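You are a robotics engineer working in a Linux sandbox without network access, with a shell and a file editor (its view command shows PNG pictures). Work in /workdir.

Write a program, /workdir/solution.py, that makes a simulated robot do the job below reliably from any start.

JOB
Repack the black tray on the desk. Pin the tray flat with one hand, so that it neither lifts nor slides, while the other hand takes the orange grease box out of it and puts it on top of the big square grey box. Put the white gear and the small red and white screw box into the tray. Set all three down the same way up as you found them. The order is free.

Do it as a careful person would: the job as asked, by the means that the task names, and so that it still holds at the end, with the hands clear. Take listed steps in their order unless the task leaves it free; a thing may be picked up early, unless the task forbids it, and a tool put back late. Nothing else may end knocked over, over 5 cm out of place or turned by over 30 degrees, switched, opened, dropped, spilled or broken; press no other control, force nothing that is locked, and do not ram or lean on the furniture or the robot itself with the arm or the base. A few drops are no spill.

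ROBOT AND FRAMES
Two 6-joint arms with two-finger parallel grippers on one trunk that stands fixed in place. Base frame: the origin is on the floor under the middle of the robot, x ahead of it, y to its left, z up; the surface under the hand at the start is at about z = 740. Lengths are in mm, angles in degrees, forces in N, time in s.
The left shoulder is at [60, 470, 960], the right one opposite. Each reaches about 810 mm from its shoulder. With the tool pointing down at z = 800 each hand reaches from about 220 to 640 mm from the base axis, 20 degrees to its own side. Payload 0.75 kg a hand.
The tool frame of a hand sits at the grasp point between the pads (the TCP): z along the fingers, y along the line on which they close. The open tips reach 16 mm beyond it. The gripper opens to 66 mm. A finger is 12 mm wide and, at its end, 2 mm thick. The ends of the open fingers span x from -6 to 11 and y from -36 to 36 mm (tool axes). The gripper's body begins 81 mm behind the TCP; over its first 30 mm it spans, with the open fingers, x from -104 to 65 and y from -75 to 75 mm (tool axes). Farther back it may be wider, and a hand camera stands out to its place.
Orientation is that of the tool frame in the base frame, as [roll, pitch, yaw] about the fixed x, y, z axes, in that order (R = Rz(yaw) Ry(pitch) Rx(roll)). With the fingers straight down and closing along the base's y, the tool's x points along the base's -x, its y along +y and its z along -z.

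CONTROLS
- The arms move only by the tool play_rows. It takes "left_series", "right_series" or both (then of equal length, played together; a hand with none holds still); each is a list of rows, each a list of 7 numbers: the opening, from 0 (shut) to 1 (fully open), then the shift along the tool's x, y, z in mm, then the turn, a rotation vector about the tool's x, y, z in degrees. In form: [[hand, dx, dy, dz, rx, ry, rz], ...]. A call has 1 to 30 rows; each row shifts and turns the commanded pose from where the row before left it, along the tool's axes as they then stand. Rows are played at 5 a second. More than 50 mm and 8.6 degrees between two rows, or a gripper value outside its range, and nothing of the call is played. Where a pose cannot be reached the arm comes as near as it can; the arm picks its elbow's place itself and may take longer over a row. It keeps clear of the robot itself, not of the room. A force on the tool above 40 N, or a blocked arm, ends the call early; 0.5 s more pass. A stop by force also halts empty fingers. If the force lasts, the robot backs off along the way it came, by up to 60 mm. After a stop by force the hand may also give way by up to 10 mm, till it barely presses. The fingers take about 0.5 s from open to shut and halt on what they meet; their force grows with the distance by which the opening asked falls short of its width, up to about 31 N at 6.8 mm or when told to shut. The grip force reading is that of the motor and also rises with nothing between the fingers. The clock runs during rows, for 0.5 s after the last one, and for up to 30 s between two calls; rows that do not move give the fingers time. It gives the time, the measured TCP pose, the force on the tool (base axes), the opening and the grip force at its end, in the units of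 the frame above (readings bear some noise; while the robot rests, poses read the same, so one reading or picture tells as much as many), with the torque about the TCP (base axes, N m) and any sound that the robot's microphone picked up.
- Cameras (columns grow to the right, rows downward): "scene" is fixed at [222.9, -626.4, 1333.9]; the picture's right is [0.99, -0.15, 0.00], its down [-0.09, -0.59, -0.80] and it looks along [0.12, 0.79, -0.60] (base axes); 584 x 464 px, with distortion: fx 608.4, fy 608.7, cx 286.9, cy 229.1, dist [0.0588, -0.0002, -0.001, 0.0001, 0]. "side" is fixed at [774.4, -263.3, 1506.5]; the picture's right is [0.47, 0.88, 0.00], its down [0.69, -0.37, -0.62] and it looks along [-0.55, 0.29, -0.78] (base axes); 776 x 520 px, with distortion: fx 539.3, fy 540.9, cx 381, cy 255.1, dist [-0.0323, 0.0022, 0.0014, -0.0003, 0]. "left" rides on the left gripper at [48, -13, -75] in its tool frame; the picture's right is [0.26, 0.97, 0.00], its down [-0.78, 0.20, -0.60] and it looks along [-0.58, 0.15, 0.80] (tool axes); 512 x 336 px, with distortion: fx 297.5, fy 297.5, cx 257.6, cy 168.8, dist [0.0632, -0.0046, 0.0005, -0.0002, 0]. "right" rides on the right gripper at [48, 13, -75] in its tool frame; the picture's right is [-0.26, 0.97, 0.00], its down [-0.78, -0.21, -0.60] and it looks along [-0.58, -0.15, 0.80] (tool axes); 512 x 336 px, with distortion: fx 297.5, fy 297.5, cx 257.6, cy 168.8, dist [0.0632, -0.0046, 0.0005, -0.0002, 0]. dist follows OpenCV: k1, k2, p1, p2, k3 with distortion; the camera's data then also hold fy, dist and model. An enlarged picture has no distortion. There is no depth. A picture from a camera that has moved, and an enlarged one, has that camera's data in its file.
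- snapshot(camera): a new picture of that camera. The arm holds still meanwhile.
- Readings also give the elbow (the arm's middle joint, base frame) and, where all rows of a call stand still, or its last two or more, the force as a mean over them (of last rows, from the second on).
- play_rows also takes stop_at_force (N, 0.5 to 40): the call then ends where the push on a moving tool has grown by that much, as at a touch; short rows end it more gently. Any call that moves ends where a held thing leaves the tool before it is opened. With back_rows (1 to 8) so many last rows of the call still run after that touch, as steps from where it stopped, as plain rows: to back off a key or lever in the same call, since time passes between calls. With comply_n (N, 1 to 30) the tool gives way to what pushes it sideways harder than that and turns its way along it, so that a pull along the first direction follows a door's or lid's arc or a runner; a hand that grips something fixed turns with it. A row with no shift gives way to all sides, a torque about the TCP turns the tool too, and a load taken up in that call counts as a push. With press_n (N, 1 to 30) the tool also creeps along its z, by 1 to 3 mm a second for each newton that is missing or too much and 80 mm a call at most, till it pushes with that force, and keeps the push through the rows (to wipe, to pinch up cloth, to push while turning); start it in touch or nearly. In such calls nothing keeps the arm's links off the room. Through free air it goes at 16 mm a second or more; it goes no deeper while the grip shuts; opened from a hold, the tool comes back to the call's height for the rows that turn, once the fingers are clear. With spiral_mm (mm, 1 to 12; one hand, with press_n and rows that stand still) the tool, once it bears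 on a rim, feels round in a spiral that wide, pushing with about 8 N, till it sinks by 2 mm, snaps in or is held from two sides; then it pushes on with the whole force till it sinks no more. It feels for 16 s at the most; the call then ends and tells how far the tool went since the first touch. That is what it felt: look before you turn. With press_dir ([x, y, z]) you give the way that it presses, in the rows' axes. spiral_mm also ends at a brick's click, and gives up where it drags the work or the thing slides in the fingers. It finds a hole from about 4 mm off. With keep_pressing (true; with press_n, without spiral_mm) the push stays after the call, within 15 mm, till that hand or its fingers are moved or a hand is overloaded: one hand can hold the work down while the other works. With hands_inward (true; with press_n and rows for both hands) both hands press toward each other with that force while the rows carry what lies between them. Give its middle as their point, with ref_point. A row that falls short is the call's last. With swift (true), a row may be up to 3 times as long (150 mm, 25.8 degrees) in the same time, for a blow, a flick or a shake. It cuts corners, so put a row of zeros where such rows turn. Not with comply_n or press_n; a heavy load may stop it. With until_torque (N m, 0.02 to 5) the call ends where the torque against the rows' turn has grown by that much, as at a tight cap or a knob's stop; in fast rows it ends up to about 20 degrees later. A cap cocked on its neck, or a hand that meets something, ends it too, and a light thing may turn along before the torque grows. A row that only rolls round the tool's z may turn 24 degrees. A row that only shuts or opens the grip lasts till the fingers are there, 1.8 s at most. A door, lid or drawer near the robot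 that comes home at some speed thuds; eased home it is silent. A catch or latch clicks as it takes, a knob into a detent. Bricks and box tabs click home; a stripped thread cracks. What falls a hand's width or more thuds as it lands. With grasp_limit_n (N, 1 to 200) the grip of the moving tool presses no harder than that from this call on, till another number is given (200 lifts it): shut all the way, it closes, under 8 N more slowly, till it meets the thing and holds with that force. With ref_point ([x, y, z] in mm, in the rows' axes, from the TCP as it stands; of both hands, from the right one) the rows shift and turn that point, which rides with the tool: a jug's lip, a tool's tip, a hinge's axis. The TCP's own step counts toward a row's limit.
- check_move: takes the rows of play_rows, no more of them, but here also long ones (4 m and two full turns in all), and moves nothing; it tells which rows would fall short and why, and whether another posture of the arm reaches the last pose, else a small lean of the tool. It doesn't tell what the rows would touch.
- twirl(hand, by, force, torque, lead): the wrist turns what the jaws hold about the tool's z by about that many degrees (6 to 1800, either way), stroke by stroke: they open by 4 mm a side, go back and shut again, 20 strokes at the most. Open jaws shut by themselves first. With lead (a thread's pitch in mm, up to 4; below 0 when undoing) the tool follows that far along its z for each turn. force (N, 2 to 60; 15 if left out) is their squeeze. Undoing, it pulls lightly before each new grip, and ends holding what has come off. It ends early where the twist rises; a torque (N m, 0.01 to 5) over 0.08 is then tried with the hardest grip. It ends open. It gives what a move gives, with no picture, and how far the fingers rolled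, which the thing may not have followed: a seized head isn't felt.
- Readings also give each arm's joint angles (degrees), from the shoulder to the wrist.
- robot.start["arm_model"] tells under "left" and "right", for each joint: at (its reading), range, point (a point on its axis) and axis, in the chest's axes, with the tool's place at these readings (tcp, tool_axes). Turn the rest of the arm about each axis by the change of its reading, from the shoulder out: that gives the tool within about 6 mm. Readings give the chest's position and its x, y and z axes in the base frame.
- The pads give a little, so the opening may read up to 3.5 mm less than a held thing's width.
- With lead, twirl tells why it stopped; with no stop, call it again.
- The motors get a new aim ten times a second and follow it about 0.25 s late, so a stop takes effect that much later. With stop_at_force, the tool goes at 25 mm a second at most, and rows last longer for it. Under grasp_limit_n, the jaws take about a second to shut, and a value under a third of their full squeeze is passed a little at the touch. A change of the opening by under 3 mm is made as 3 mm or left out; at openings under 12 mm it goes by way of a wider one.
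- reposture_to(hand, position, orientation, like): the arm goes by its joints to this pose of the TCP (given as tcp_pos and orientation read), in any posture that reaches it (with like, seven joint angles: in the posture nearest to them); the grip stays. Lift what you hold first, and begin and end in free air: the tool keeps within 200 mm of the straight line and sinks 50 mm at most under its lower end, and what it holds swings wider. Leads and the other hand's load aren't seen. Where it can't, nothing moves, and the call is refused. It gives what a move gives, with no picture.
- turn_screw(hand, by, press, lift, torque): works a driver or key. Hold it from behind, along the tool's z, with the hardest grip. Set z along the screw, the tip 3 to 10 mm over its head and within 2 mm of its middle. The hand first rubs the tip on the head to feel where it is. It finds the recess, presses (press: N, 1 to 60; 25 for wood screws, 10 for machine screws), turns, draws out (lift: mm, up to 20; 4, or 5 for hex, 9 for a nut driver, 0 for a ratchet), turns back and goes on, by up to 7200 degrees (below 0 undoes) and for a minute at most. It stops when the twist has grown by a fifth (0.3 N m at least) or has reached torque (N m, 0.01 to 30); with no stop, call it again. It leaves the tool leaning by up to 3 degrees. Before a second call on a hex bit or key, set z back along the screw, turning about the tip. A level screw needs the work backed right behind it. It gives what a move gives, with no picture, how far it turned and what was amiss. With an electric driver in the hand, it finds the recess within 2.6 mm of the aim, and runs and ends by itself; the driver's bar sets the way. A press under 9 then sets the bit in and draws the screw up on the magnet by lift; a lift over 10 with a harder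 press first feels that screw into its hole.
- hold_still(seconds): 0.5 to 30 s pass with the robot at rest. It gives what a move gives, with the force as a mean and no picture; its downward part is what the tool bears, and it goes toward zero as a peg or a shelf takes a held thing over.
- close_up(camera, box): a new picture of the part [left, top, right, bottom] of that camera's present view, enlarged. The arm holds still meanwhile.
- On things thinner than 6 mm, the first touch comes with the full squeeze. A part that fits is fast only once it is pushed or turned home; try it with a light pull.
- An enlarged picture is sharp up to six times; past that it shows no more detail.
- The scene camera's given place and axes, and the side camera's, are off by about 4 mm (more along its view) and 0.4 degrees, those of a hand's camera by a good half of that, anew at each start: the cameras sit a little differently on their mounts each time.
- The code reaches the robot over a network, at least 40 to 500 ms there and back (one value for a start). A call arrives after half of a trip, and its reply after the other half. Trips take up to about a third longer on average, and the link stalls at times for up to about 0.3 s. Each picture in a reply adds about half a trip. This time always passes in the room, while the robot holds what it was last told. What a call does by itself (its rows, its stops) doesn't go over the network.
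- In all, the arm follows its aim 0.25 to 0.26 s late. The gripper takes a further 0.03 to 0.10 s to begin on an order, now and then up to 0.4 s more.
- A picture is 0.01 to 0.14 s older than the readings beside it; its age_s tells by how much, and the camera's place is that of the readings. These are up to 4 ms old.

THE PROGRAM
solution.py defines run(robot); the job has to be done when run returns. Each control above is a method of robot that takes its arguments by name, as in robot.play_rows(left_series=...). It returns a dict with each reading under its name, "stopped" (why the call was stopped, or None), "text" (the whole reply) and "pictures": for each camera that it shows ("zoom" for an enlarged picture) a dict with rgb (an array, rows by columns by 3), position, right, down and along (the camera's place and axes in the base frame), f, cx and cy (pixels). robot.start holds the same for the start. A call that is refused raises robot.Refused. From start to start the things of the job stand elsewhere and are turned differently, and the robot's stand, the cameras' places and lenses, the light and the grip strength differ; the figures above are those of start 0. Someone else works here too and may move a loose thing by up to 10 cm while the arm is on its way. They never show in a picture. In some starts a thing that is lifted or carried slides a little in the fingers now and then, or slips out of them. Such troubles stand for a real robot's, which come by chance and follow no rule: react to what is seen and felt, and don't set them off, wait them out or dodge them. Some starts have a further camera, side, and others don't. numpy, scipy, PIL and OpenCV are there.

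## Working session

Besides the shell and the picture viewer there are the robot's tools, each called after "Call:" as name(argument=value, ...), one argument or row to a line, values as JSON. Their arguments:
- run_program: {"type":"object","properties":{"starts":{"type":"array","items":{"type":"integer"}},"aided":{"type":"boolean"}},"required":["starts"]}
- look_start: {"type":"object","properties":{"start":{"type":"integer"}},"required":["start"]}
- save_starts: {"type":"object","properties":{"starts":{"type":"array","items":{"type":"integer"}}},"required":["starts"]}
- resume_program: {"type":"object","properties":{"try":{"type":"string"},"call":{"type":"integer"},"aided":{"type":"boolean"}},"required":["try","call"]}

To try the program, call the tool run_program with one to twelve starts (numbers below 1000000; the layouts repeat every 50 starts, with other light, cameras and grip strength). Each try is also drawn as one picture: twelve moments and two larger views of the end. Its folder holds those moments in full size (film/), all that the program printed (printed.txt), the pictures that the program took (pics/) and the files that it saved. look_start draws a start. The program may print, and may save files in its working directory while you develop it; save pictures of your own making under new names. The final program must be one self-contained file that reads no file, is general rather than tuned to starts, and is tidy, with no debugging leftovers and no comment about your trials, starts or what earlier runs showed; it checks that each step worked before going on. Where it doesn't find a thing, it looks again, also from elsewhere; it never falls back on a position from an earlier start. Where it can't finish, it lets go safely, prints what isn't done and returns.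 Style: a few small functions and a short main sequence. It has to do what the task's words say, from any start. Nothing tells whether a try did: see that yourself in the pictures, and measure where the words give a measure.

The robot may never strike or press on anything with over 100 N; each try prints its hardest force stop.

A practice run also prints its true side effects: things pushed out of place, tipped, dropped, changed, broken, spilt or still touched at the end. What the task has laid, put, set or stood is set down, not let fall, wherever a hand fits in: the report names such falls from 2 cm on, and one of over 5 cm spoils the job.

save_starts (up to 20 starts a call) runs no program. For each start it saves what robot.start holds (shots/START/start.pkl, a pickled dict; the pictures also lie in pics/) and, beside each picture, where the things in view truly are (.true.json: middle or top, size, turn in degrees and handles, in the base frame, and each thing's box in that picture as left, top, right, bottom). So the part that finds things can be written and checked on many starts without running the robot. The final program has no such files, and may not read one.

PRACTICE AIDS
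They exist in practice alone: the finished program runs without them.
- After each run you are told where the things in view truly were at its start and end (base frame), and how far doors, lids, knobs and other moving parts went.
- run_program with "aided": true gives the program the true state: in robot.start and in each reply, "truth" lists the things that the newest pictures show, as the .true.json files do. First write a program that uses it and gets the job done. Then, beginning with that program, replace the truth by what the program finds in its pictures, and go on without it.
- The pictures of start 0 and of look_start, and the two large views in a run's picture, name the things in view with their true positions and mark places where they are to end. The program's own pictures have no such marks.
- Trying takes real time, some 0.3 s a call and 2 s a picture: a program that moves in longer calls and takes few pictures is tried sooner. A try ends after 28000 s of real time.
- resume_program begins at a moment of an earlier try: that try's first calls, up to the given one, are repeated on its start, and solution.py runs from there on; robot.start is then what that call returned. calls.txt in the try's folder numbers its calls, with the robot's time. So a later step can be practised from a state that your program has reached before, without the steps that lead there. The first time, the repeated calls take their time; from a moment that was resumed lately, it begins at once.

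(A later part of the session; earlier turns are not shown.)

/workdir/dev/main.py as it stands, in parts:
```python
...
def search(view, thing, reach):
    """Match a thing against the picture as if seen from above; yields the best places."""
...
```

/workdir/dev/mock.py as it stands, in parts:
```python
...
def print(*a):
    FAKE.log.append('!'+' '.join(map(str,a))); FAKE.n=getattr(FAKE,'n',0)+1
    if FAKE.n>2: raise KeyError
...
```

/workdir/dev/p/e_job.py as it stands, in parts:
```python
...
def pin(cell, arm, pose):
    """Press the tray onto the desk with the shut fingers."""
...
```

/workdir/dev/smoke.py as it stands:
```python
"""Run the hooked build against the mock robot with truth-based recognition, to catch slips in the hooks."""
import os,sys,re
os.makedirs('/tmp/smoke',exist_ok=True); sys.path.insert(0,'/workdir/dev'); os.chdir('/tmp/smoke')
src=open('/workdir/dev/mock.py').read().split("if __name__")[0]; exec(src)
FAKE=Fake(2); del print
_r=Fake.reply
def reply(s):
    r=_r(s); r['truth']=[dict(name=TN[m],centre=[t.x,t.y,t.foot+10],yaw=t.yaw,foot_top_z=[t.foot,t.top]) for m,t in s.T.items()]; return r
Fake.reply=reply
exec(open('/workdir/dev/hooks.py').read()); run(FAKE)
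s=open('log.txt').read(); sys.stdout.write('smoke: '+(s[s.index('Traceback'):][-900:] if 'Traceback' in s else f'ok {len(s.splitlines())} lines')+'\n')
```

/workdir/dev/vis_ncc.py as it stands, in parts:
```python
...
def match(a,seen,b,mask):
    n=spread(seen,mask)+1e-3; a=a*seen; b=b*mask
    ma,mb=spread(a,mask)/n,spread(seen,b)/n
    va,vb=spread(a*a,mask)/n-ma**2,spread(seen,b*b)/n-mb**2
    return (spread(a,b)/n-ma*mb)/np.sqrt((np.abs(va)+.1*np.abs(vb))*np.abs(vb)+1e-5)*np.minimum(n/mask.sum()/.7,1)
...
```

```bash
cd /workdir/dev; export OMP_NUM_THREADS=1 OPENBLAS_NUM_THREADS=1; python smoke.py; cat > summ.py <<'EOF'
import sys,glob,re,numpy as np
for d in sorted(glob.glob(f'/workdir/runs/{sys.argv[1]}*'),key=lambda s:int(s.split('start')[-1])):
    L=open(d+'/log.txt').read().splitlines(); out=[]; tray=[]; nos=[]
    for l in L:
        w=l.split(None,2); body=w[2] if len(w)>2 else l
        if body.startswith(('PRINT','STOPPED','TEXT')) or 'Error' in l: out.append(f'   {w[0]} '+body[:150])
        if body.startswith('TRAY'):
            m=re.match(r'TRAY (\w+) \[(.*?)\] (\S+) \[(.*?)\] (\S+)',body); tray.append((m[1],np.array(eval(m[2]))[:2],float(m[3]),m[4]))
        if body.startswith('see#') and ' NO ' in body and ' 0 NO' not in body:
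            m=re.match(r'see#(\d+) (\w+) (\w+)',body); nos.append(f'{m[1]}:{m[2][:2]}-{m[3][:4]}')
        if body.startswith('plan_pinned'): pin=np.array(re.search(r'pin \[(.*?)\]',body)[1].split(),float) if 'pin [' in body else None
        if body.startswith('press_down'): tray.append(('dz',np.array(re.search(r'\[(.*?)\]',body)[1].split(),float)[2]-pin[2]))
    t0=next((t for t in tray if t[0]!='dz'),None)
    print(d.split('/')[-1],L[-1].split()[:2],' '.join(f'dz{t[1]:.0f}' if t[0]=='dz' else f'{t[0][0]}{np.linalg.norm(t[1]-t0[1]):.0f}/{t[2]-t0[2]:.0f}' for t in tray),'| NO',' '.join(nos)); 
    for o in out[:12]: print(o)
EOF
```

```text
smoke: ok 114 lines
```

Call:
run_program(
  starts=[102,107,132,113,139,127,147,133,118,105],
  aided=true,
)

```text
start 102: the program ran to its end; ended at 171 s after 90 calls; force stops 0; side effects: none; picture: runs/018_start102/film.png
truly, at the start (base frame, mm): tool tray middle [490.0, 117.0, 756.0], turned -90.0 degrees; grease box middle [480.0, 55.0, 761.0], turned -90.0 degrees; hotend box middle [322.0, 211.0, 760.0], turned 12.0 degrees; printed gear middle [364.0, -84.0, 753.0], turned -90.0 degrees; tool tray top [490.0, 117.0, 744.0], turned -90.0 degrees; screw box middle [276.0, -57.0, 755.0], turned -114.0 degrees; printer door middle [425.0, 410.0, 1046.0], turned to 0.0 degrees (shut 0.0, open 115.0); printer stop button middle [423.0, 405.0, 821.0], slid to -0.0 (shut 0.0, open 3.0); printer start button middle [423.0, 445.0, 821.0], slid to -0.0 (shut 0.0, open 3.0); bodkin middle [450.0, -14.0, 747.0], turned 5.0 degrees; build plate middle [594.0, 425.0, 916.0], turned -90.0 degrees; ruler middle [530.0, -55.0, 745.0], turned -86.0 degrees; printer model dial middle [413.0, 510.0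, 818.0], turned to -60.0 degrees (shut -60.0, open 60.0); decanter middle [685.0, 76.0, 999.0], turned -75.0 degrees; printer heated bed middle [627.0, 425.0, 908.0], slid to -0.0 (shut 0.0, open 252.0); whisky glass middle [649.0, 46.0, 799.0], turned -90.0 degrees
truly, at the end (base frame, mm): tool tray middle [489.0, 113.0, 756.0], turned -90.0 degrees; grease box middle [322.0, 210.0, 797.0], turned -123.0 degrees; hotend box middle [324.0, 209.0, 760.0], turned 11.0 degrees; printed gear middle [514.0, 68.0, 754.0], turned -94.0 degrees; tool tray top [489.0, 113.0, 744.0], turned -90.0 degrees; screw box middle [481.0, 150.0, 756.0], turned 89.0 degrees; printer door middle [425.0, 410.0, 1046.0], turned to 0.0 degrees (shut 0.0, open 115.0); printer stop button middle [423.0, 405.0, 821.0], slid to -0.0 (shut 0.0, open 3.0); printer start button middle [423.0, 445.0, 821.0], slid to -0.0 (shut 0.0, open 3.0); plush cat middle [387.0, -561.0, 853.0], turned -90.0 degrees; bodkin middle [450.0, -14.0, 747.0], turned 5.0 degrees
truly, parts that move: printer door turns from 0 (shut) to 115 (open) degrees: 0 at the start, 0 to 0 on the way, 0 at the end; printer stop button slides from 0 (shut) to 3 (open) mm: -0 at the start, -0 to -0 on the way, -0 at the end; printer start button slides from 0 (shut) to 3 (open) mm: -0 at the start, -0 to -0 on the way, -0 at the end; printer model dial turns from -60 (shut) to 60 (open) degrees: -60 at the start, -60 to -60 on the way, -60 at the end; printer heated bed slides from 0 (shut) to 252 (open) mm: -0 at the start, -0 to -0 on the way, -0 at the end; desk vise cam lever turns from 0 (shut) to 70 (open) degrees: -0 at the start, -0 to -0 on the way, -0 at the end; salt lamp button slides from 0 (shut) to 3 (open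) mm: -0 at the start, -0 to -0 on the way, -0 at the end

start 107: the program ran to its end; ended at 232 s after 115 calls; force stops 0; side effects: none; picture: runs/018_start107/film.png
truly, at the start (base frame, mm): tool tray middle [490.0, 117.0, 756.0], turned -90.0 degrees; grease box middle [480.0, 55.0, 761.0], turned -90.0 degrees; hotend box middle [305.0, 106.0, 760.0], turned -87.0 degrees; printed gear middle [412.0, -157.0, 753.0], turned 95.0 degrees; tool tray top [490.0, 117.0, 744.0], turned -90.0 degrees; screw box middle [326.0, -65.0, 755.0], turned -72.0 degrees; printer door middle [425.0, 410.0, 1046.0], turned to 0.0 degrees (shut 0.0, open 115.0); bodkin middle [450.0, -14.0, 747.0], turned 5.0 degrees; printer stop button middle [423.0, 405.0, 821.0], slid to -0.0 (shut 0.0, open 3.0); feeder fourth feed button middle [508.0, 290.0, 1331.0], slid to -0.0 (shut 0.0, open 3.0); ruler middle [530.0, -55.0, 745.0], turned -86.0 degrees; feeder third feed button middle [508.0, 330.0, 1331.0], slid to -0.0 (shut 0.0, open 3.0); desk vise crank middle [610.0, -324.0, 933.0], turned to 0.0 degrees (shut 0.0, open 360.0); printer start button middle [423.0, 445.0, 821.0], slid to -0.0 (shut 0.0, open 3.0); filament tube middle [600.0, 218.0, 1297.0]; feeder second feed button middle [508.0, 370.0, 1331.0], slid to -0.0 (shut 0.0, open 3.0)
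truly, at the end (base frame, mm): tool tray middle [490.0, 110.0, 756.0], turned -90.0 degrees; grease box middle [304.0, 106.0, 797.0], turned -132.0 degrees; hotend box middle [305.0, 105.0, 760.0], turned -87.0 degrees; printed gear middle [506.0, 68.0, 754.0], turned 116.0 degrees; tool tray top [490.0, 110.0, 744.0], turned -90.0 degrees; screw box middle [493.0, 141.0, 756.0], turned 31.0 degrees; printer door middle [425.0, 410.0, 1046.0], turned to 0.0 degrees (shut 0.0, open 115.0); plush cat middle [387.0, -561.0, 853.0], turned -90.0 degrees; desk vise crank middle [610.0, -324.0, 933.0], turned to 0.0 degrees (shut 0.0, open 360.0); feeder fourth feed button middle [508.0, 290.0, 1331.0], slid to -0.0 (shut 0.0, open 3.0); feeder third feed button middle [508.0, 330.0, 1331.0], slid to -0.0 (shut 0.0, open 3.0); desk vise cam lever middle [626.0, -356.0, 904.0], turned to -0.0 degrees (shut 0.0, open 70.0); feeder second feed button middle [508.0, 370.0, 1331.0], slid to -0.0 (shut 0.0, open 3.0); feeder first feed button middle [508.0, 410.0, 1331.0], slid to -0.0 (shut 0.0, open 3.0); bodkin middle [450.0, -14.0, 747.0], turned 5.0 degrees
truly, parts that move: printer door turns from 0 (shut) to 115 (open) degrees: 0 at the start, 0 to 0 on the way, 0 at the end; printer stop button slides from 0 (shut) to 3 (open) mm: -0 at the start, -0 to -0 on the way, -0 at the end; feeder fourth feed button slides from 0 (shut) to 3 (open) mm: -0 at the start, -0 to -0 on the way, -0 at the end; feeder third feed button slides from 0 (shut) to 3 (open) mm: -0 at the start, -0 to -0 on the way, -0 at the end; desk vise crank turns from 0 (shut) to 360 (open) degrees: 0 at the start, 0 to 0 on the way, 0 at the end; printer start button slides from 0 (shut) to 3 (open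) mm: -0 at the start, -0 to -0 on the way, -0 at the end; feeder second feed button slides from 0 (shut) to 3 (open) mm: -0 at the start, -0 to -0 on the way, -0 at the end; printer model dial turns from -60 (shut) to 60 (open) degrees: -60 at the start, -60 to -60 on the way, -60 at the end

start 132: the program ran to its end; ended at 288 s after 140 calls; force stops 0; side effects: none; picture: runs/018_start132/film.png
truly, at the start (base frame, mm): tool tray middle [540.0, 67.0, 756.0], turned -90.0 degrees; grease box middle [530.0, 5.0, 761.0], turned -90.0 degrees; hotend box middle [338.0, 158.0, 760.0], turned -169.0 degrees; printed gear middle [407.0, -196.0, 753.0], turned 180.0 degrees; tool tray top [540.0, 67.0, 744.0], turned -90.0 degrees; screw box middle [382.0, -75.0, 755.0], turned 95.0 degrees; bodkin middle [500.0, -64.0, 747.0], turned 5.0 degrees; printer door middle [475.0, 360.0, 1046.0], turned to 0.0 degrees (shut 0.0, open 115.0); ruler middle [580.0, -105.0, 745.0], turned -86.0 degrees; printer stop button middle [473.0, 355.0, 821.0], slid to -0.0 (shut 0.0, open 3.0); desk vise crank middle [660.0, -374.0, 933.0], turned to 0.0 degrees (shut 0.0, open 360.0); printer start button middle [473.0, 395.0, 821.0], slid to -0.0 (shut 0.0, open 3.0); whisky glass middle [699.0, -4.0, 799.0], turned -90.0 degrees; decanter middle [735.0, 26.0, 999.0], turned -75.0 degrees; whisky stand middle [735.0, 26.0, 822.0], turned -90.0 degrees; decanter stopper middle [735.0, 28.0, 1104.0], turned -75.0 degrees
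truly, at the end (base frame, mm): tool tray middle [536.0, 63.0, 756.0], turned -90.0 degrees; grease box middle [339.0, 152.0, 797.0], turned -35.0 degrees; hotend box middle [339.0, 157.0, 760.0], turned -169.0 degrees; printed gear middle [538.0, 16.0, 754.0], turned -94.0 degrees; tool tray top [536.0, 63.0, 744.0], turned -90.0 degrees; screw box middle [532.0, 94.0, 756.0], turned -167.0 degrees; printer door middle [475.0, 360.0, 1046.0], turned to 0.0 degrees (shut 0.0, open 115.0); printer stop button middle [473.0, 355.0, 821.0], slid to -0.0 (shut 0.0, open 3.0); printer start button middle [473.0, 395.0, 821.0], slid to -0.0 (shut 0.0, open 3.0); plush cat middle [437.0, -611.0, 853.0], turned -90.0 degrees; build plate middle [644.0, 375.0, 916.0], turned -90.0 degrees; bodkin middle [500.0, -64.0, 747.0], turned 5.0 degrees; desk vise crank middle [660.0, -374.0, 933.0], turned to 0.0 degrees (shut 0.0, open 360.0)
truly, parts that move: printer door turns from 0 (shut) to 115 (open) degrees: 0 at the start, 0 to 0 on the way, 0 at the end; printer stop button slides from 0 (shut) to 3 (open) mm: -0 at the start, -0 to -0 on the way, -0 at the end; desk vise crank turns from 0 (shut) to 360 (open) degrees: 0 at the start, 0 to 0 on the way, 0 at the end; printer start button slides from 0 (shut) to 3 (open) mm: -0 at the start, -0 to -0 on the way, -0 at the end; printer heated bed slides from 0 (shut) to 252 (open) mm: -0 at the start, -0 to -0 on the way, -0 at the end; salt lamp button slides from 0 (shut) to 3 (open) mm: -0 at the start, -0 to -0 on the way, -0 at the end; printer model dial turns from -60 (shut) to 60 (open) degrees: -60 at the start, -60 to -60 on the way, -60 at the end; printer power switch turns from -18 (shut) to 18 (open) degrees: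 -18 at the start, -18 to -18 on the way, -18 at the end
the grease box is not under the left hand

start 113: the program ran to its end; ended at 185 s after 96 calls; force stops 0; side effects: none; picture: runs/018_start113/film.png
truly, at the start (base frame, mm): tool tray middle [540.0, 124.0, 756.0], turned 89.0 degrees; grease box middle [551.0, 186.0, 761.0], turned 89.0 degrees; hotend box middle [373.0, 87.0, 760.0], turned -175.0 degrees; printed gear middle [324.0, -119.0, 753.0], turned 111.0 degrees; tool tray top [540.0, 124.0, 744.0], turned 89.0 degrees; screw box middle [378.0, -30.0, 755.0], turned -105.0 degrees; printer door middle [475.0, 410.0, 1046.0], turned to 0.0 degrees (shut 0.0, open 115.0); printer stop button middle [474.0, 405.0, 821.0], slid to -0.0 (shut 0.0, open 3.0); printer start button middle [474.0, 445.0, 821.0], slid to -0.0 (shut 0.0, open 3.0); bodkin middle [500.0, -14.0, 747.0], turned 5.0 degrees; build plate middle [644.0, 425.0, 916.0], turned -90.0 degrees; printer model dial middle [463.0, 510.0, 818.0], turned to -60.0 degrees (shut -60.0, open 60.0); ruler middle [580.0, -55.0, 745.0], turned -86.0 degrees; decanter middle [735.0, 76.0, 999.0], turned -75.0 degrees; desk vise crank middle [660.0, -324.0, 933.0], turned to 0.0 degrees (shut 0.0, open 360.0); printer heated bed middle [677.0, 425.0, 908.0], slid to -0.0 (shut 0.0, open 252.0)
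truly, at the end (base frame, mm): tool tray middle [539.0, 119.0, 756.0], turned 89.0 degrees; grease box middle [378.0, 84.0, 797.0], turned 95.0 degrees; hotend box middle [373.0, 87.0, 760.0], turned -175.0 degrees; printed gear middle [571.0, 75.0, 754.0], turned 116.0 degrees; tool tray top [539.0, 119.0, 744.0], turned 89.0 degrees; screw box middle [535.0, 148.0, 756.0], turned 29.0 degrees; printer door middle [475.0, 410.0, 1046.0], turned to 0.0 degrees (shut 0.0, open 115.0); printer stop button middle [474.0, 405.0, 821.0], slid to -0.0 (shut 0.0, open 3.0); printer start button middle [474.0, 445.0, 821.0], slid to -0.0 (shut 0.0, open 3.0); printer model dial middle [463.0, 510.0, 818.0], turned to -60.0 degrees (shut -60.0, open 60.0); plush cat middle [437.0, -561.0, 853.0], turned -90.0 degrees; printer power switch middle [469.0, 575.0, 819.0], turned to -18.0 degrees (shut -18.0, open 18.0); desk vise crank middle [660.0, -324.0, 933.0], turned to 0.0 degrees (shut 0.0, open 360.0); build plate middle [644.0, 425.0, 916.0], turned -90.0 degrees
truly, parts that move: printer door turns from 0 (shut) to 115 (open) degrees: 0 at the start, 0 to 0 on the way, 0 at the end; printer stop button slides from 0 (shut) to 3 (open) mm: -0 at the start, -0 to -0 on the way, -0 at the end; printer start button slides from 0 (shut) to 3 (open) mm: -0 at the start, -0 to -0 on the way, -0 at the end; printer model dial turns from -60 (shut) to 60 (open) degrees: -60 at the start, -60 to -60 on the way, -60 at the end; desk vise crank turns from 0 (shut) to 360 (open) degrees: 0 at the start, 0 to 0 on the way, 0 at the end; printer heated bed slides from 0 (shut) to 252 (open) mm: -0 at the start, -0 to -0 on the way, -0 at the end; printer power switch turns from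 -18 (shut) to 18 (open) degrees: -18 at the start, -18 to -18 on the way, -18 at the end; desk vise cam lever turns from 0 (shut) to 70 (open) degrees: -0 at the start, -0 to -0 on the way, -0 at the end

start 139: the program ran to its end; ended at 345 s after 176 calls; force stops 0; side effects: none; picture: runs/018_start139/film.png
truly, at the start (base frame, mm): tool tray middle [475.0, 119.0, 756.0], turned 86.0 degrees; grease box middle [489.0, 180.0, 761.0], turned 86.0 degrees; hotend box middle [275.0, 216.0, 760.0], turned 27.0 degrees; printed gear middle [251.0, -142.0, 753.0], turned -26.0 degrees; tool tray top [475.0, 119.0, 744.0], turned 86.0 degrees; screw box middle [359.0, -145.0, 755.0], turned -145.0 degrees; printer door middle [425.0, 410.0, 1046.0], turned to 0.0 degrees (shut 0.0, open 115.0); bodkin middle [450.0, -14.0, 747.0], turned 5.0 degrees; printer stop button middle [423.0, 405.0, 821.0], slid to -0.0 (shut 0.0, open 3.0); ruler middle [530.0, -55.0, 745.0], turned -86.0 degrees; printer start button middle [423.0, 445.0, 821.0], slid to -0.0 (shut 0.0, open 3.0); decanter middle [685.0, 76.0, 999.0], turned -75.0 degrees; build plate middle [594.0, 425.0, 916.0], turned -90.0 degrees; printer heated bed middle [627.0, 425.0, 908.0], slid to -0.0 (shut 0.0, open 252.0); decanter stopper middle [685.0, 78.0, 1104.0], turned -75.0 degrees; whisky glass middle [649.0, 46.0, 799.0], turned -90.0 degrees
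truly, at the end (base frame, mm): tool tray middle [471.0, 114.0, 756.0], turned 86.0 degrees; grease box middle [277.0, 211.0, 797.0], turned 73.0 degrees; hotend box middle [279.0, 214.0, 760.0], turned 28.0 degrees; printed gear middle [518.0, 87.0, 754.0], turned 82.0 degrees; tool tray top [471.0, 114.0, 744.0], turned 86.0 degrees; screw box middle [455.0, 104.0, 756.0], turned 87.0 degrees; printer door middle [425.0, 410.0, 1046.0], turned to 0.0 degrees (shut 0.0, open 115.0); printer stop button middle [423.0, 405.0, 821.0], slid to -0.0 (shut 0.0, open 3.0); printer start button middle [423.0, 445.0, 821.0], slid to -0.0 (shut 0.0, open 3.0); plush cat middle [387.0, -561.0, 853.0], turned -90.0 degrees; desk vise crank middle [610.0, -324.0, 933.0], turned to 0.0 degrees (shut 0.0, open 360.0); desk vise cam lever middle [626.0, -356.0, 904.0], turned to -0.0 degrees (shut 0.0, open 70.0); bodkin middle [450.0, -14.0, 747.0], turned 5.0 degrees
truly, parts that move: printer door turns from 0 (shut) to 115 (open) degrees: 0 at the start, 0 to 0 on the way, 0 at the end; printer stop button slides from 0 (shut) to 3 (open) mm: -0 at the start, -0 to -0 on the way, -0 at the end; printer start button slides from 0 (shut) to 3 (open) mm: -0 at the start, -0 to -0 on the way, -0 at the end; printer heated bed slides from 0 (shut) to 252 (open) mm: -0 at the start, -0 to -0 on the way, -0 at the end; desk vise crank turns from 0 (shut) to 360 (open) degrees: 0 at the start, 0 to 0 on the way, 0 at the end; salt lamp button slides from 0 (shut) to 3 (open) mm: -0 at the start, -0 to -0 on the way, -0 at the end; desk vise cam lever turns from 0 (shut) to 70 (open) degrees: -0 at the start, -0 to -0 on the way, -0 at the end
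the right hand cannot see the tray
the right hand cannot see the tray
the right hand cannot see the tray
the gear is not under the left hand

start 127: the program ran to its end; ended at 209 s after 100 calls; force stops 0; side effects: none; picture: runs/018_start127/film.png
truly, at the start (base frame, mm): tool tray middle [459.0, 106.0, 756.0], turned 1.0 degrees; grease box middle [521.0, 97.0, 761.0], turned 1.0 degrees; hotend box middle [266.0, 131.0, 760.0], turned -94.0 degrees; printed gear middle [282.0, -145.0, 753.0], turned 85.0 degrees; tool tray top [459.0, 106.0, 744.0], turned 1.0 degrees; screw box middle [285.0, -46.0, 755.0], turned 161.0 degrees; printer door middle [425.0, 410.0, 1046.0], turned to 0.0 degrees (shut 0.0, open 115.0); printer stop button middle [424.0, 405.0, 821.0], slid to -0.0 (shut 0.0, open 3.0); printer start button middle [424.0, 445.0, 821.0], slid to -0.0 (shut 0.0, open 3.0); build plate middle [594.0, 425.0, 916.0], turned -90.0 degrees; bodkin middle [450.0, -14.0, 747.0], turned 5.0 degrees; decanter middle [685.0, 76.0, 999.0], turned -75.0 degrees; desk vise crank middle [610.0, -324.0, 933.0], turned to 0.0 degrees (shut 0.0, open 360.0); printer heated bed middle [627.0, 425.0, 908.0], slid to -0.0 (shut 0.0, open 252.0); printer model dial middle [413.0, 510.0, 818.0], turned to -60.0 degrees (shut -60.0, open 60.0); ruler middle [530.0, -55.0, 745.0], turned -86.0 degrees
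truly, at the end (base frame, mm): tool tray middle [455.0, 102.0, 756.0], turned 1.0 degrees; grease box middle [264.0, 132.0, 797.0], turned -50.0 degrees; hotend box middle [268.0, 129.0, 760.0], turned -94.0 degrees; printed gear middle [501.0, 72.0, 754.0], turned 131.0 degrees; tool tray top [455.0, 102.0, 744.0], turned 1.0 degrees; screw box middle [438.0, 125.0, 756.0], turned -165.0 degrees; printer door middle [425.0, 410.0, 1046.0], turned to 0.0 degrees (shut 0.0, open 115.0); printer model dial middle [413.0, 510.0, 818.0], turned to -60.0 degrees (shut -60.0, open 60.0); plush cat middle [387.0, -561.0, 853.0], turned -90.0 degrees; desk vise crank middle [610.0, -324.0, 933.0], turned to 0.0 degrees (shut 0.0, open 360.0); desk vise cam lever middle [626.0, -357.0, 904.0], turned to -0.0 degrees (shut 0.0, open 70.0); bodkin middle [450.0, -14.0, 747.0], turned 5.0 degrees
truly, parts that move: printer door turns from 0 (shut) to 115 (open) degrees: 0 at the start, 0 to 0 on the way, 0 at the end; printer stop button slides from 0 (shut) to 3 (open) mm: -0 at the start, -0 to -0 on the way, -0 at the end; printer start button slides from 0 (shut) to 3 (open) mm: -0 at the start, -0 to -0 on the way, -0 at the end; desk vise crank turns from 0 (shut) to 360 (open) degrees: 0 at the start, 0 to 0 on the way, 0 at the end; printer heated bed slides from 0 (shut) to 252 (open) mm: -0 at the start, -0 to -0 on the way, -0 at the end; printer model dial turns from -60 (shut) to 60 (open) degrees: -60 at the start, -60 to -60 on the way, -60 at the end; desk vise cam lever turns from 0 (shut) to 70 (open) degrees: -0 at the start, -0 to -0 on the way, -0 at the end; salt lamp button slides from 0 (shut) to 3 (open) mm: -0 at the start, -0 to -0 on the way, -0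 at the end
the screw box is not under the left hand

start 147: the program ran to its end; ended at 235 s after 121 calls; force stops 0; side effects: none; picture: runs/018_start147/film.png
truly, at the start (base frame, mm): tool tray middle [520.0, 65.0, 756.0], turned 1.0 degrees; grease box middle [582.0, 56.0, 761.0], turned 1.0 degrees; hotend box middle [324.0, 82.0, 760.0], turned 14.0 degrees; printed gear middle [368.0, -176.0, 753.0], turned -15.0 degrees; tool tray top [520.0, 65.0, 744.0], turned 1.0 degrees; screw box middle [342.0, -95.0, 755.0], turned -98.0 degrees; printer door middle [475.0, 360.0, 1046.0], turned to 0.0 degrees (shut 0.0, open 115.0); printer stop button middle [474.0, 355.0, 821.0], slid to -0.0 (shut 0.0, open 3.0); printer start button middle [474.0, 395.0, 821.0], slid to -0.0 (shut 0.0, open 3.0); bodkin middle [500.0, -64.0, 747.0], turned 5.0 degrees; desk vise crank middle [660.0, -374.0, 933.0], turned to 0.0 degrees (shut 0.0, open 360.0); printer model dial middle [463.0, 460.0, 818.0], turned to -60.0 degrees (shut -60.0, open 60.0); ruler middle [580.0, -105.0, 745.0], turned -86.0 degrees; desk vise cam lever middle [676.0, -407.0, 904.0], turned to -0.0 degrees (shut 0.0, open 70.0); bead head hook middle [676.0, -464.0, 927.0], turned -90.0 degrees; decanter middle [735.0, 26.0, 999.0], turned -75.0 degrees
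truly, at the end (base frame, mm): tool tray middle [517.0, 61.0, 756.0], turned 2.0 degrees; grease box middle [323.0, 80.0, 797.0], turned -31.0 degrees; hotend box middle [325.0, 81.0, 760.0], turned 14.0 degrees; printed gear middle [542.0, 25.0, 754.0], turned -122.0 degrees; tool tray top [517.0, 61.0, 744.0], turned 2.0 degrees; screw box middle [499.0, 88.0, 756.0], turned 17.0 degrees; printer door middle [475.0, 360.0, 1046.0], turned to 0.0 degrees (shut 0.0, open 115.0); printer stop button middle [474.0, 355.0, 821.0], slid to -0.0 (shut 0.0, open 3.0); printer start button middle [474.0, 395.0, 821.0], slid to -0.0 (shut 0.0, open 3.0); printer model dial middle [463.0, 460.0, 818.0], turned to -60.0 degrees (shut -60.0, open 60.0); printer power switch middle [469.0, 525.0, 819.0], turned to -18.0 degrees (shut -18.0, open 18.0); plush cat middle [437.0, -611.0, 853.0], turned -90.0 degrees; bodkin middle [500.0, -64.0, 747.0], turned 5.0 degrees; desk vise crank middle [660.0, -374.0, 933.0], turned to 0.0 degrees (shut 0.0, open 360.0)
truly, parts that move: printer door turns from 0 (shut) to 115 (open) degrees: 0 at the start, 0 to 0 on the way, 0 at the end; printer stop button slides from 0 (shut) to 3 (open) mm: -0 at the start, -0 to -0 on the way, -0 at the end; printer start button slides from 0 (shut) to 3 (open) mm: -0 at the start, -0 to -0 on the way, -0 at the end; desk vise crank turns from 0 (shut) to 360 (open) degrees: 0 at the start, 0 to 0 on the way, 0 at the end; printer model dial turns from -60 (shut) to 60 (open) degrees: -60 at the start, -60 to -60 on the way, -60 at the end; desk vise cam lever turns from 0 (shut) to 70 (open) degrees: -0 at the start, -0 to -0 on the way, -0 at the end; salt lamp button slides from 0 (shut)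 to 3 (open) mm: -0 at the start, -0 to -0 on the way, -0 at the end; printer power switch turns from -18 (shut) to 18 (open) degrees: -18 at the start, -18 to -18 on the way, -18 at the end
the gear is not under the left hand

start 133: the program ran to its end; ended at 176 s after 90 calls; force stops 0; side effects: none; picture: runs/018_start133/film.png
truly, at the start (base frame, mm): tool tray middle [525.0, 101.0, 756.0], turned 179.0 degrees; grease box middle [463.0, 112.0, 761.0], turned 179.0 degrees; hotend box middle [328.0, 209.0, 760.0], turned 107.0 degrees; printed gear middle [349.0, -157.0, 753.0], turned -21.0 degrees; tool tray top [525.0, 101.0, 744.0], turned 179.0 degrees; screw box middle [334.0, -33.0, 755.0], turned 59.0 degrees; printer door middle [475.0, 410.0, 1046.0], turned to 0.0 degrees (shut 0.0, open 115.0); printer stop button middle [474.0, 405.0, 821.0], slid to -0.0 (shut 0.0, open 3.0); bodkin middle [500.0, -14.0, 747.0], turned 5.0 degrees; ruler middle [580.0, -55.0, 745.0], turned -86.0 degrees; printer model dial middle [463.0, 510.0, 818.0], turned to -60.0 degrees (shut -60.0, open 60.0); build plate middle [644.0, 425.0, 916.0], turned -90.0 degrees; printer heated bed middle [677.0, 425.0, 908.0], slid to -0.0 (shut 0.0, open 252.0); decanter middle [735.0, 76.0, 999.0], turned -75.0 degrees; desk vise crank middle [660.0, -324.0, 933.0], turned to 0.0 degrees (shut 0.0, open 360.0); whisky glass middle [699.0, 46.0, 799.0], turned -90.0 degrees
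truly, at the end (base frame, mm): tool tray middle [523.0, 102.0, 756.0], turned 179.0 degrees; grease box middle [329.0, 213.0, 797.0], turned 152.0 degrees; hotend box middle [329.0, 208.0, 760.0], turned 107.0 degrees; printed gear middle [578.0, 62.0, 754.0], turned 25.0 degrees; tool tray top [523.0, 102.0, 744.0], turned 179.0 degrees; screw box middle [507.0, 118.0, 756.0], turned 89.0 degrees; printer door middle [475.0, 410.0, 1046.0], turned to 0.0 degrees (shut 0.0, open 115.0); printer stop button middle [474.0, 405.0, 821.0], slid to -0.0 (shut 0.0, open 3.0); plush cat middle [437.0, -561.0, 853.0], turned -90.0 degrees; desk vise crank middle [660.0, -324.0, 933.0], turned to 0.0 degrees (shut 0.0, open 360.0); build plate middle [644.0, 425.0, 916.0], turned -90.0 degrees
truly, parts that move: printer door turns from 0 (shut) to 115 (open) degrees: 0 at the start, 0 to 0 on the way, 0 at the end; printer stop button slides from 0 (shut) to 3 (open) mm: -0 at the start, -0 to -0 on the way, -0 at the end; printer model dial turns from -60 (shut) to 60 (open) degrees: -60 at the start, -60 to -60 on the way, -60 at the end; printer heated bed slides from 0 (shut) to 252 (open) mm: -0 at the start, -0 to -0 on the way, -0 at the end; desk vise crank turns from 0 (shut) to 360 (open) degrees: 0 at the start, 0 to 0 on the way, 0 at the end; salt lamp button slides from 0 (shut) to 3 (open) mm: -0 at the start, -0 to -0 on the way, -0 at the end; printer start button slides from 0 (shut) to 3 (open) mm: -0 at the start, -0 to -0 on the way, -0 at the end; printer power switch turns from -18 (shut) to 18 (open) degrees: -18 at the start, -18 to -18 on the way, -18 at the end

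start 118: the program ran to its end; ended at 278 s after 149 calls; force stops 3, the hardest at 40 N; side effects: none; picture: runs/018_start118/film.png
truly, at the start (base frame, mm): tool tray middle [540.0, 67.0, 756.0], turned -90.0 degrees; grease box middle [530.0, 5.0, 761.0], turned -90.0 degrees; hotend box middle [329.0, 91.0, 760.0], turned -131.0 degrees; printed gear middle [430.0, -198.0, 753.0], turned -122.0 degrees; tool tray top [540.0, 67.0, 744.0], turned -90.0 degrees; screw box middle [331.0, -91.0, 755.0], turned 156.0 degrees; printer door middle [475.0, 360.0, 1046.0], turned to 0.0 degrees (shut 0.0, open 115.0); bodkin middle [500.0, -64.0, 747.0], turned 5.0 degrees; printer stop button middle [474.0, 355.0, 821.0], slid to -0.0 (shut 0.0, open 3.0); ruler middle [580.0, -105.0, 745.0], turned -86.0 degrees; printer start button middle [474.0, 395.0, 821.0], slid to -0.0 (shut 0.0, open 3.0); desk vise crank middle [660.0, -374.0, 933.0], turned to 0.0 degrees (shut 0.0, open 360.0); printer model dial middle [463.0, 460.0, 818.0], turned to -60.0 degrees (shut -60.0, open 60.0); build plate middle [644.0, 375.0, 916.0], turned -90.0 degrees; decanter middle [735.0, 26.0, 999.0], turned -75.0 degrees
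truly, at the end (base frame, mm): tool tray middle [538.0, 63.0, 756.0], turned -90.0 degrees; grease box middle [326.0, 85.0, 797.0], turned -86.0 degrees; hotend box middle [330.0, 90.0, 760.0], turned -132.0 degrees; printed gear middle [538.0, 22.0, 754.0], turned -93.0 degrees; tool tray top [538.0, 63.0, 744.0], turned -90.0 degrees; screw box middle [511.0, 104.0, 756.0], turned -180.0 degrees; printer door middle [475.0, 360.0, 1046.0], turned to 0.0 degrees (shut 0.0, open 115.0); printer stop button middle [474.0, 355.0, 821.0], slid to -0.0 (shut 0.0, open 3.0); printer start button middle [474.0, 395.0, 821.0], slid to -0.0 (shut 0.0, open 3.0); printer model dial middle [463.0, 460.0, 818.0], turned to -60.0 degrees (shut -60.0, open 60.0); printer power switch middle [469.0, 525.0, 819.0], turned to -18.0 degrees (shut -18.0, open 18.0); plush cat middle [437.0, -611.0, 853.0], turned -90.0 degrees; build plate middle [644.0, 375.0, 916.0], turned -90.0 degrees; bodkin middle [500.0, -64.0, 747.0], turned 5.0 degrees; desk vise crank middle [660.0, -374.0, 933.0], turned to 0.0 degrees (shut 0.0, open 360.0)
truly, parts that move: printer door turns from 0 (shut) to 115 (open) degrees: 0 at the start, 0 to 0 on the way, 0 at the end; printer stop button slides from 0 (shut) to 3 (open) mm: -0 at the start, -0 to -0 on the way, -0 at the end; printer start button slides from 0 (shut) to 3 (open) mm: -0 at the start, -0 to -0 on the way, -0 at the end; desk vise crank turns from 0 (shut) to 360 (open) degrees: 0 at the start, 0 to 0 on the way, 0 at the end; printer model dial turns from -60 (shut) to 60 (open) degrees: -60 at the start, -60 to -60 on the way, -60 at the end; printer power switch turns from -18 (shut) to 18 (open) degrees: -18 at the start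, -18 to -18 on the way, -18 at the end; salt lamp button slides from 0 (shut) to 3 (open) mm: -0 at the start, -0 to -0 on the way, -0 at the end; printer heated bed slides from 0 (shut) to 252 (open) mm: -0 at the start, -0 to -0 on the way, -0 at the end
the left hand was stopped: stopped in row 6 (left hand): the force on the tool passed its limit at 40 N (the readings are from after the stop); the commanded pose is now the measured one
the left hand was stopped: stopped in row 3 (left hand): the force on the tool passed its limit at 40 N (the readings are from after the stop); the commanded pose is now the measured one
the left hand was stopped: stopped in row 3 (left hand): the force on the tool passed its limit at 40 N (the readings are from after the stop); the commanded pose is now the measured one
no way to move the gear
no way to move the gear
no way to move the gear

start 105: the program ran to its end; ended at 428 s after 173 calls; force stops 4, the hardest at 40 N; side effects: none; picture: runs/018_start105/film.png
truly, at the start (base frame, mm): tool tray middle [540.0, 67.0, 756.0], turned -90.0 degrees; grease box middle [530.0, 5.0, 761.0], turned -90.0 degrees; hotend box middle [339.0, 222.0, 760.0], turned 157.0 degrees; printed gear middle [354.0, -190.0, 753.0], turned -139.0 degrees; tool tray top [540.0, 67.0, 744.0], turned -90.0 degrees; screw box middle [308.0, -99.0, 755.0], turned -144.0 degrees; printer door middle [475.0, 360.0, 1046.0], turned to 0.0 degrees (shut 0.0, open 115.0); bodkin middle [500.0, -64.0, 747.0], turned 5.0 degrees; ruler middle [580.0, -105.0, 745.0], turned -86.0 degrees; printer start button middle [474.0, 395.0, 821.0], slid to -0.0 (shut 0.0, open 3.0); decanter stopper middle [735.0, 28.0, 1104.0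], turned -75.0 degrees; decanter middle [735.0, 26.0, 999.0], turned -75.0 degrees; desk vise crank middle [660.0, -374.0, 933.0], turned to 0.0 degrees (shut 0.0, open 360.0); build plate middle [644.0, 375.0, 916.0], turned -90.0 degrees; printer model dial middle [463.0, 460.0, 818.0], turned to -60.0 degrees (shut -60.0, open 60.0); whisky glass middle [699.0, -4.0, 799.0], turned -90.0 degrees
truly, at the end (base frame, mm): tool tray middle [540.0, 66.0, 756.0], turned -90.0 degrees; grease box middle [530.0, 4.0, 761.0], turned -90.0 degrees; hotend box middle [339.0, 222.0, 760.0], turned 157.0 degrees; printed gear middle [349.0, -28.0, 752.0], turned 161.0 degrees; tool tray top [540.0, 66.0, 744.0], turned -90.0 degrees; screw box middle [535.0, 105.0, 756.0], turned 16.0 degrees; printer door middle [475.0, 360.0, 1046.0], turned to 0.0 degrees (shut 0.0, open 115.0); printer stop button middle [474.0, 355.0, 821.0], slid to -0.0 (shut 0.0, open 3.0); printer start button middle [474.0, 395.0, 821.0], slid to -0.0 (shut 0.0, open 3.0); printer model dial middle [463.0, 460.0, 818.0], turned to -60.0 degrees (shut -60.0, open 60.0); printer power switch middle [469.0, 525.0, 819.0], turned to -18.0 degrees (shut -18.0, open 18.0); plush cat middle [437.0, -611.0, 853.0], turned -90.0 degrees; bodkin middle [500.0, -64.0, 747.0], turned 5.0 degrees; desk vise crank middle [660.0, -374.0, 933.0], turned to 0.0 degrees (shut 0.0, open 360.0)
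truly, parts that move: printer door turns from 0 (shut) to 115 (open) degrees: 0 at the start, 0 to 0 on the way, 0 at the end; printer start button slides from 0 (shut) to 3 (open) mm: -0 at the start, -0 to -0 on the way, -0 at the end; desk vise crank turns from 0 (shut) to 360 (open) degrees: 0 at the start, 0 to 0 on the way, 0 at the end; printer model dial turns from -60 (shut) to 60 (open) degrees: -60 at the start, -60 to -60 on the way, -60 at the end; printer power switch turns from -18 (shut) to 18 (open) degrees: -18 at the start, -18 to -18 on the way, -18 at the end; printer heated bed slides from 0 (shut) to 252 (open) mm: -0 at the start, -0 to -0 on the way, -0 at the end; printer stop button slides from 0 (shut) to 3 (open) mm: -0 at the start, -0 to -0 on the way, -0 at the end; salt lamp button slides from 0 (shut) to 3 (open) mm: -0 at the start, -0 to -0 on the way, -0 at the end
the left hand was stopped: stopped in row 7 (left hand): the force on the tool passed its limit at 40 N (the readings are from after the stop); the commanded pose is now the measured one
the left hand was stopped: stopped in row 3 (left hand): the force on the tool passed its limit at 40 N (the readings are from after the stop); the commanded pose is now the measured one
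the left hand was stopped: stopped in row 6 (left hand): the force on the tool passed its limit at 40 N (the readings are from after the stop); the commanded pose is now the measured one
the left hand was stopped: stopped in row 5 (left hand): the force on the tool passed its limit at 40 N (the readings are from after the stop); the commanded pose is now the measured one
the right hand was stopped: stopped in row 8 (right hand): the held thing left the tool; the commanded pose is now the measured one
the right hand was stopped: stopped in row 9 (right hand): the held thing left the tool; the commanded pose is now the measured one
no way to move the gear
no way to move the gear
no way to move the gear
no room for both hands at the tray
no room for both hands at the tray
not done: the grease box has not been put with the grey box
not done: the gear has not been put with the tray
```

```bash
cd /workdir/dev; python summ.py 018
```

```text
018_start102 ['90', '167'] h0/0 dz2 p1/0 t1/0 s1/0 | NO 20:le-tray 26:le-tray 32:sc-tray 33:sc-tray
018_start105 ['173', '427'] h0/0 dz-3 p0/0 h0/0 dz-0 p0/0 h0/0 dz-1 p0/0 | NO 12:le-tray 19:le-tray 36:le-tray 49:le-gear 56:le-gear
   21 STOPPED stopped in row 7 (left hand): the force on the tool passed its limit at 40 N (the readings are from after the stop); the commanded pose is now
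   21 PRINT the left hand was stopped: stopped in row 7 (left hand): the force on the tool passed its limit at 40 N (the readings are from after the stop); 
   24 STOPPED stopped in row 3 (left hand): the force on the tool passed its limit at 40 N (the readings are from after the stop); the commanded pose is now
   24 PRINT the left hand was stopped: stopped in row 3 (left hand): the force on the tool passed its limit at 40 N (the readings are from after the stop); 
   25 TEXT right hand out of reach, approached as far as the arm can: row 18 (row 18: the arm would meet the other arm; short by 10.0 mm and 3.0 degrees)
   45 STOPPED stopped in row 6 (left hand): the force on the tool passed its limit at 40 N (the readings are from after the stop); the commanded pose is now
   45 PRINT the left hand was stopped: stopped in row 6 (left hand): the force on the tool passed its limit at 40 N (the readings are from after the stop); 
   49 TEXT right hand out of reach, approached as far as the arm can: row 9 (row 9: the arm would meet the other arm; short by 10.0 mm and 2.0 degrees)
   68 STOPPED stopped in row 5 (left hand): the force on the tool passed its limit at 40 N (the readings are from after the stop); the commanded pose is now
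   68 PRINT the left hand was stopped: stopped in row 5 (left hand): the force on the tool passed its limit at 40 N (the readings are from after the stop); 
   86 STOPPED stopped in row 8 (right hand): the held thing left the tool; the commanded pose is now the measured one {'left_ft_force': [0.0, 1.7, -0.7], 'l
   86 PRINT the right hand was stopped: stopped in row 8 (right hand): the held thing left the tool; the commanded pose is now the measured one
018_start107 ['115', '232'] h0/0 dz-3 p1/0 t1/0 s1/0 | NO 20:le-tray 31:le-tray
018_start113 ['96', '185'] h0/0 dz-0 p0/0 t1/0 s1/0 | NO 22:le-tray 28:le-tray 34:sc-tray 35:sc-tray 36:si-tray 37:si-tray
018_start118 ['149', '278'] h0/0 dz9 p1/0 h1/-1 dz9 p1/0 t1/0 s1/0 | NO 4:sc-gear 18:le-tray 31:le-gear 33:ri-tray 38:le-grey 44:le-tray 47:sc-grey 50:sc-grea 55:si-grea 56:le-grey
   22 STOPPED stopped in row 6 (left hand): the force on the tool passed its limit at 40 N (the readings are from after the stop); the commanded pose is now
   22 PRINT the left hand was stopped: stopped in row 6 (left hand): the force on the tool passed its limit at 40 N (the readings are from after the stop); 
   30 STOPPED stopped in row 3 (left hand): the force on the tool passed its limit at 40 N (the readings are from after the stop); the commanded pose is now
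   30 PRINT the left hand was stopped: stopped in row 3 (left hand): the force on the tool passed its limit at 40 N (the readings are from after the stop); 
   31 STOPPED stopped in row 3 (left hand): the force on the tool passed its limit at 40 N (the readings are from after the stop); the commanded pose is now
   31 PRINT the left hand was stopped: stopped in row 3 (left hand): the force on the tool passed its limit at 40 N (the readings are from after the stop); 
   80 PRINT no way to move the gear
   83 PRINT no way to move the gear
   85 PRINT no way to move the gear
018_start127 ['100', '209'] h0/0 dz0 p1/0 t1/0 s1/0 | NO 20:le-scre 26:le-tray 32:le-tray 35:sc-grey 41:si-grey
   48 PRINT the screw box is not under the left hand
018_start132 ['140', '288'] h0/0 dz-2 p0/0 h4/0 dz-2 p4/0 t4/0 s4/0 | NO 12:le-grea 20:le-grey 27:le-tray 38:le-tray
   20 PRINT the grease box is not under the left hand
   25 TEXT right hand out of reach, approached as far as the arm can: row 3 (row 3: the arm would meet the other arm; short by 7.0 mm and 2.0 degrees)
   26 TEXT right hand out of reach, approached as far as the arm can: row 1 (row 1: the arm would meet the other arm; short by 14.0 mm and 6.0 degrees)
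018_start133 ['90', '173'] h0/0 dz9 p2/0 t2/0 s3/0 | NO 18:le-gear 22:le-tray 28:le-tray 31:sc-grey
018_start139 ['176', '345'] h0/0 dz-8 p0/0 t0/0 s0/0 | NO 2:sc-scre 9:ri-tray 11:ri-tray 14:ri-tray 16:ri-tray 20:ri-tray 22:ri-tray 34:le-tray 43:le-gear 49:le-tray 63:sc-grey 66:sc-grea 70:si-grey 74:le-gear
   13 PRINT the right hand cannot see the tray
   23 PRINT the right hand cannot see the tray
   33 PRINT the right hand cannot see the tray
   106 PRINT the gear is not under the left hand
018_start147 ['121', '235'] h0/0 dz1 p0/0 t1/0 s1/0 | NO 8:le-gear 22:le-tray 31:le-gear 36:le-tray
   94 PRINT the gear is not under the left hand
```

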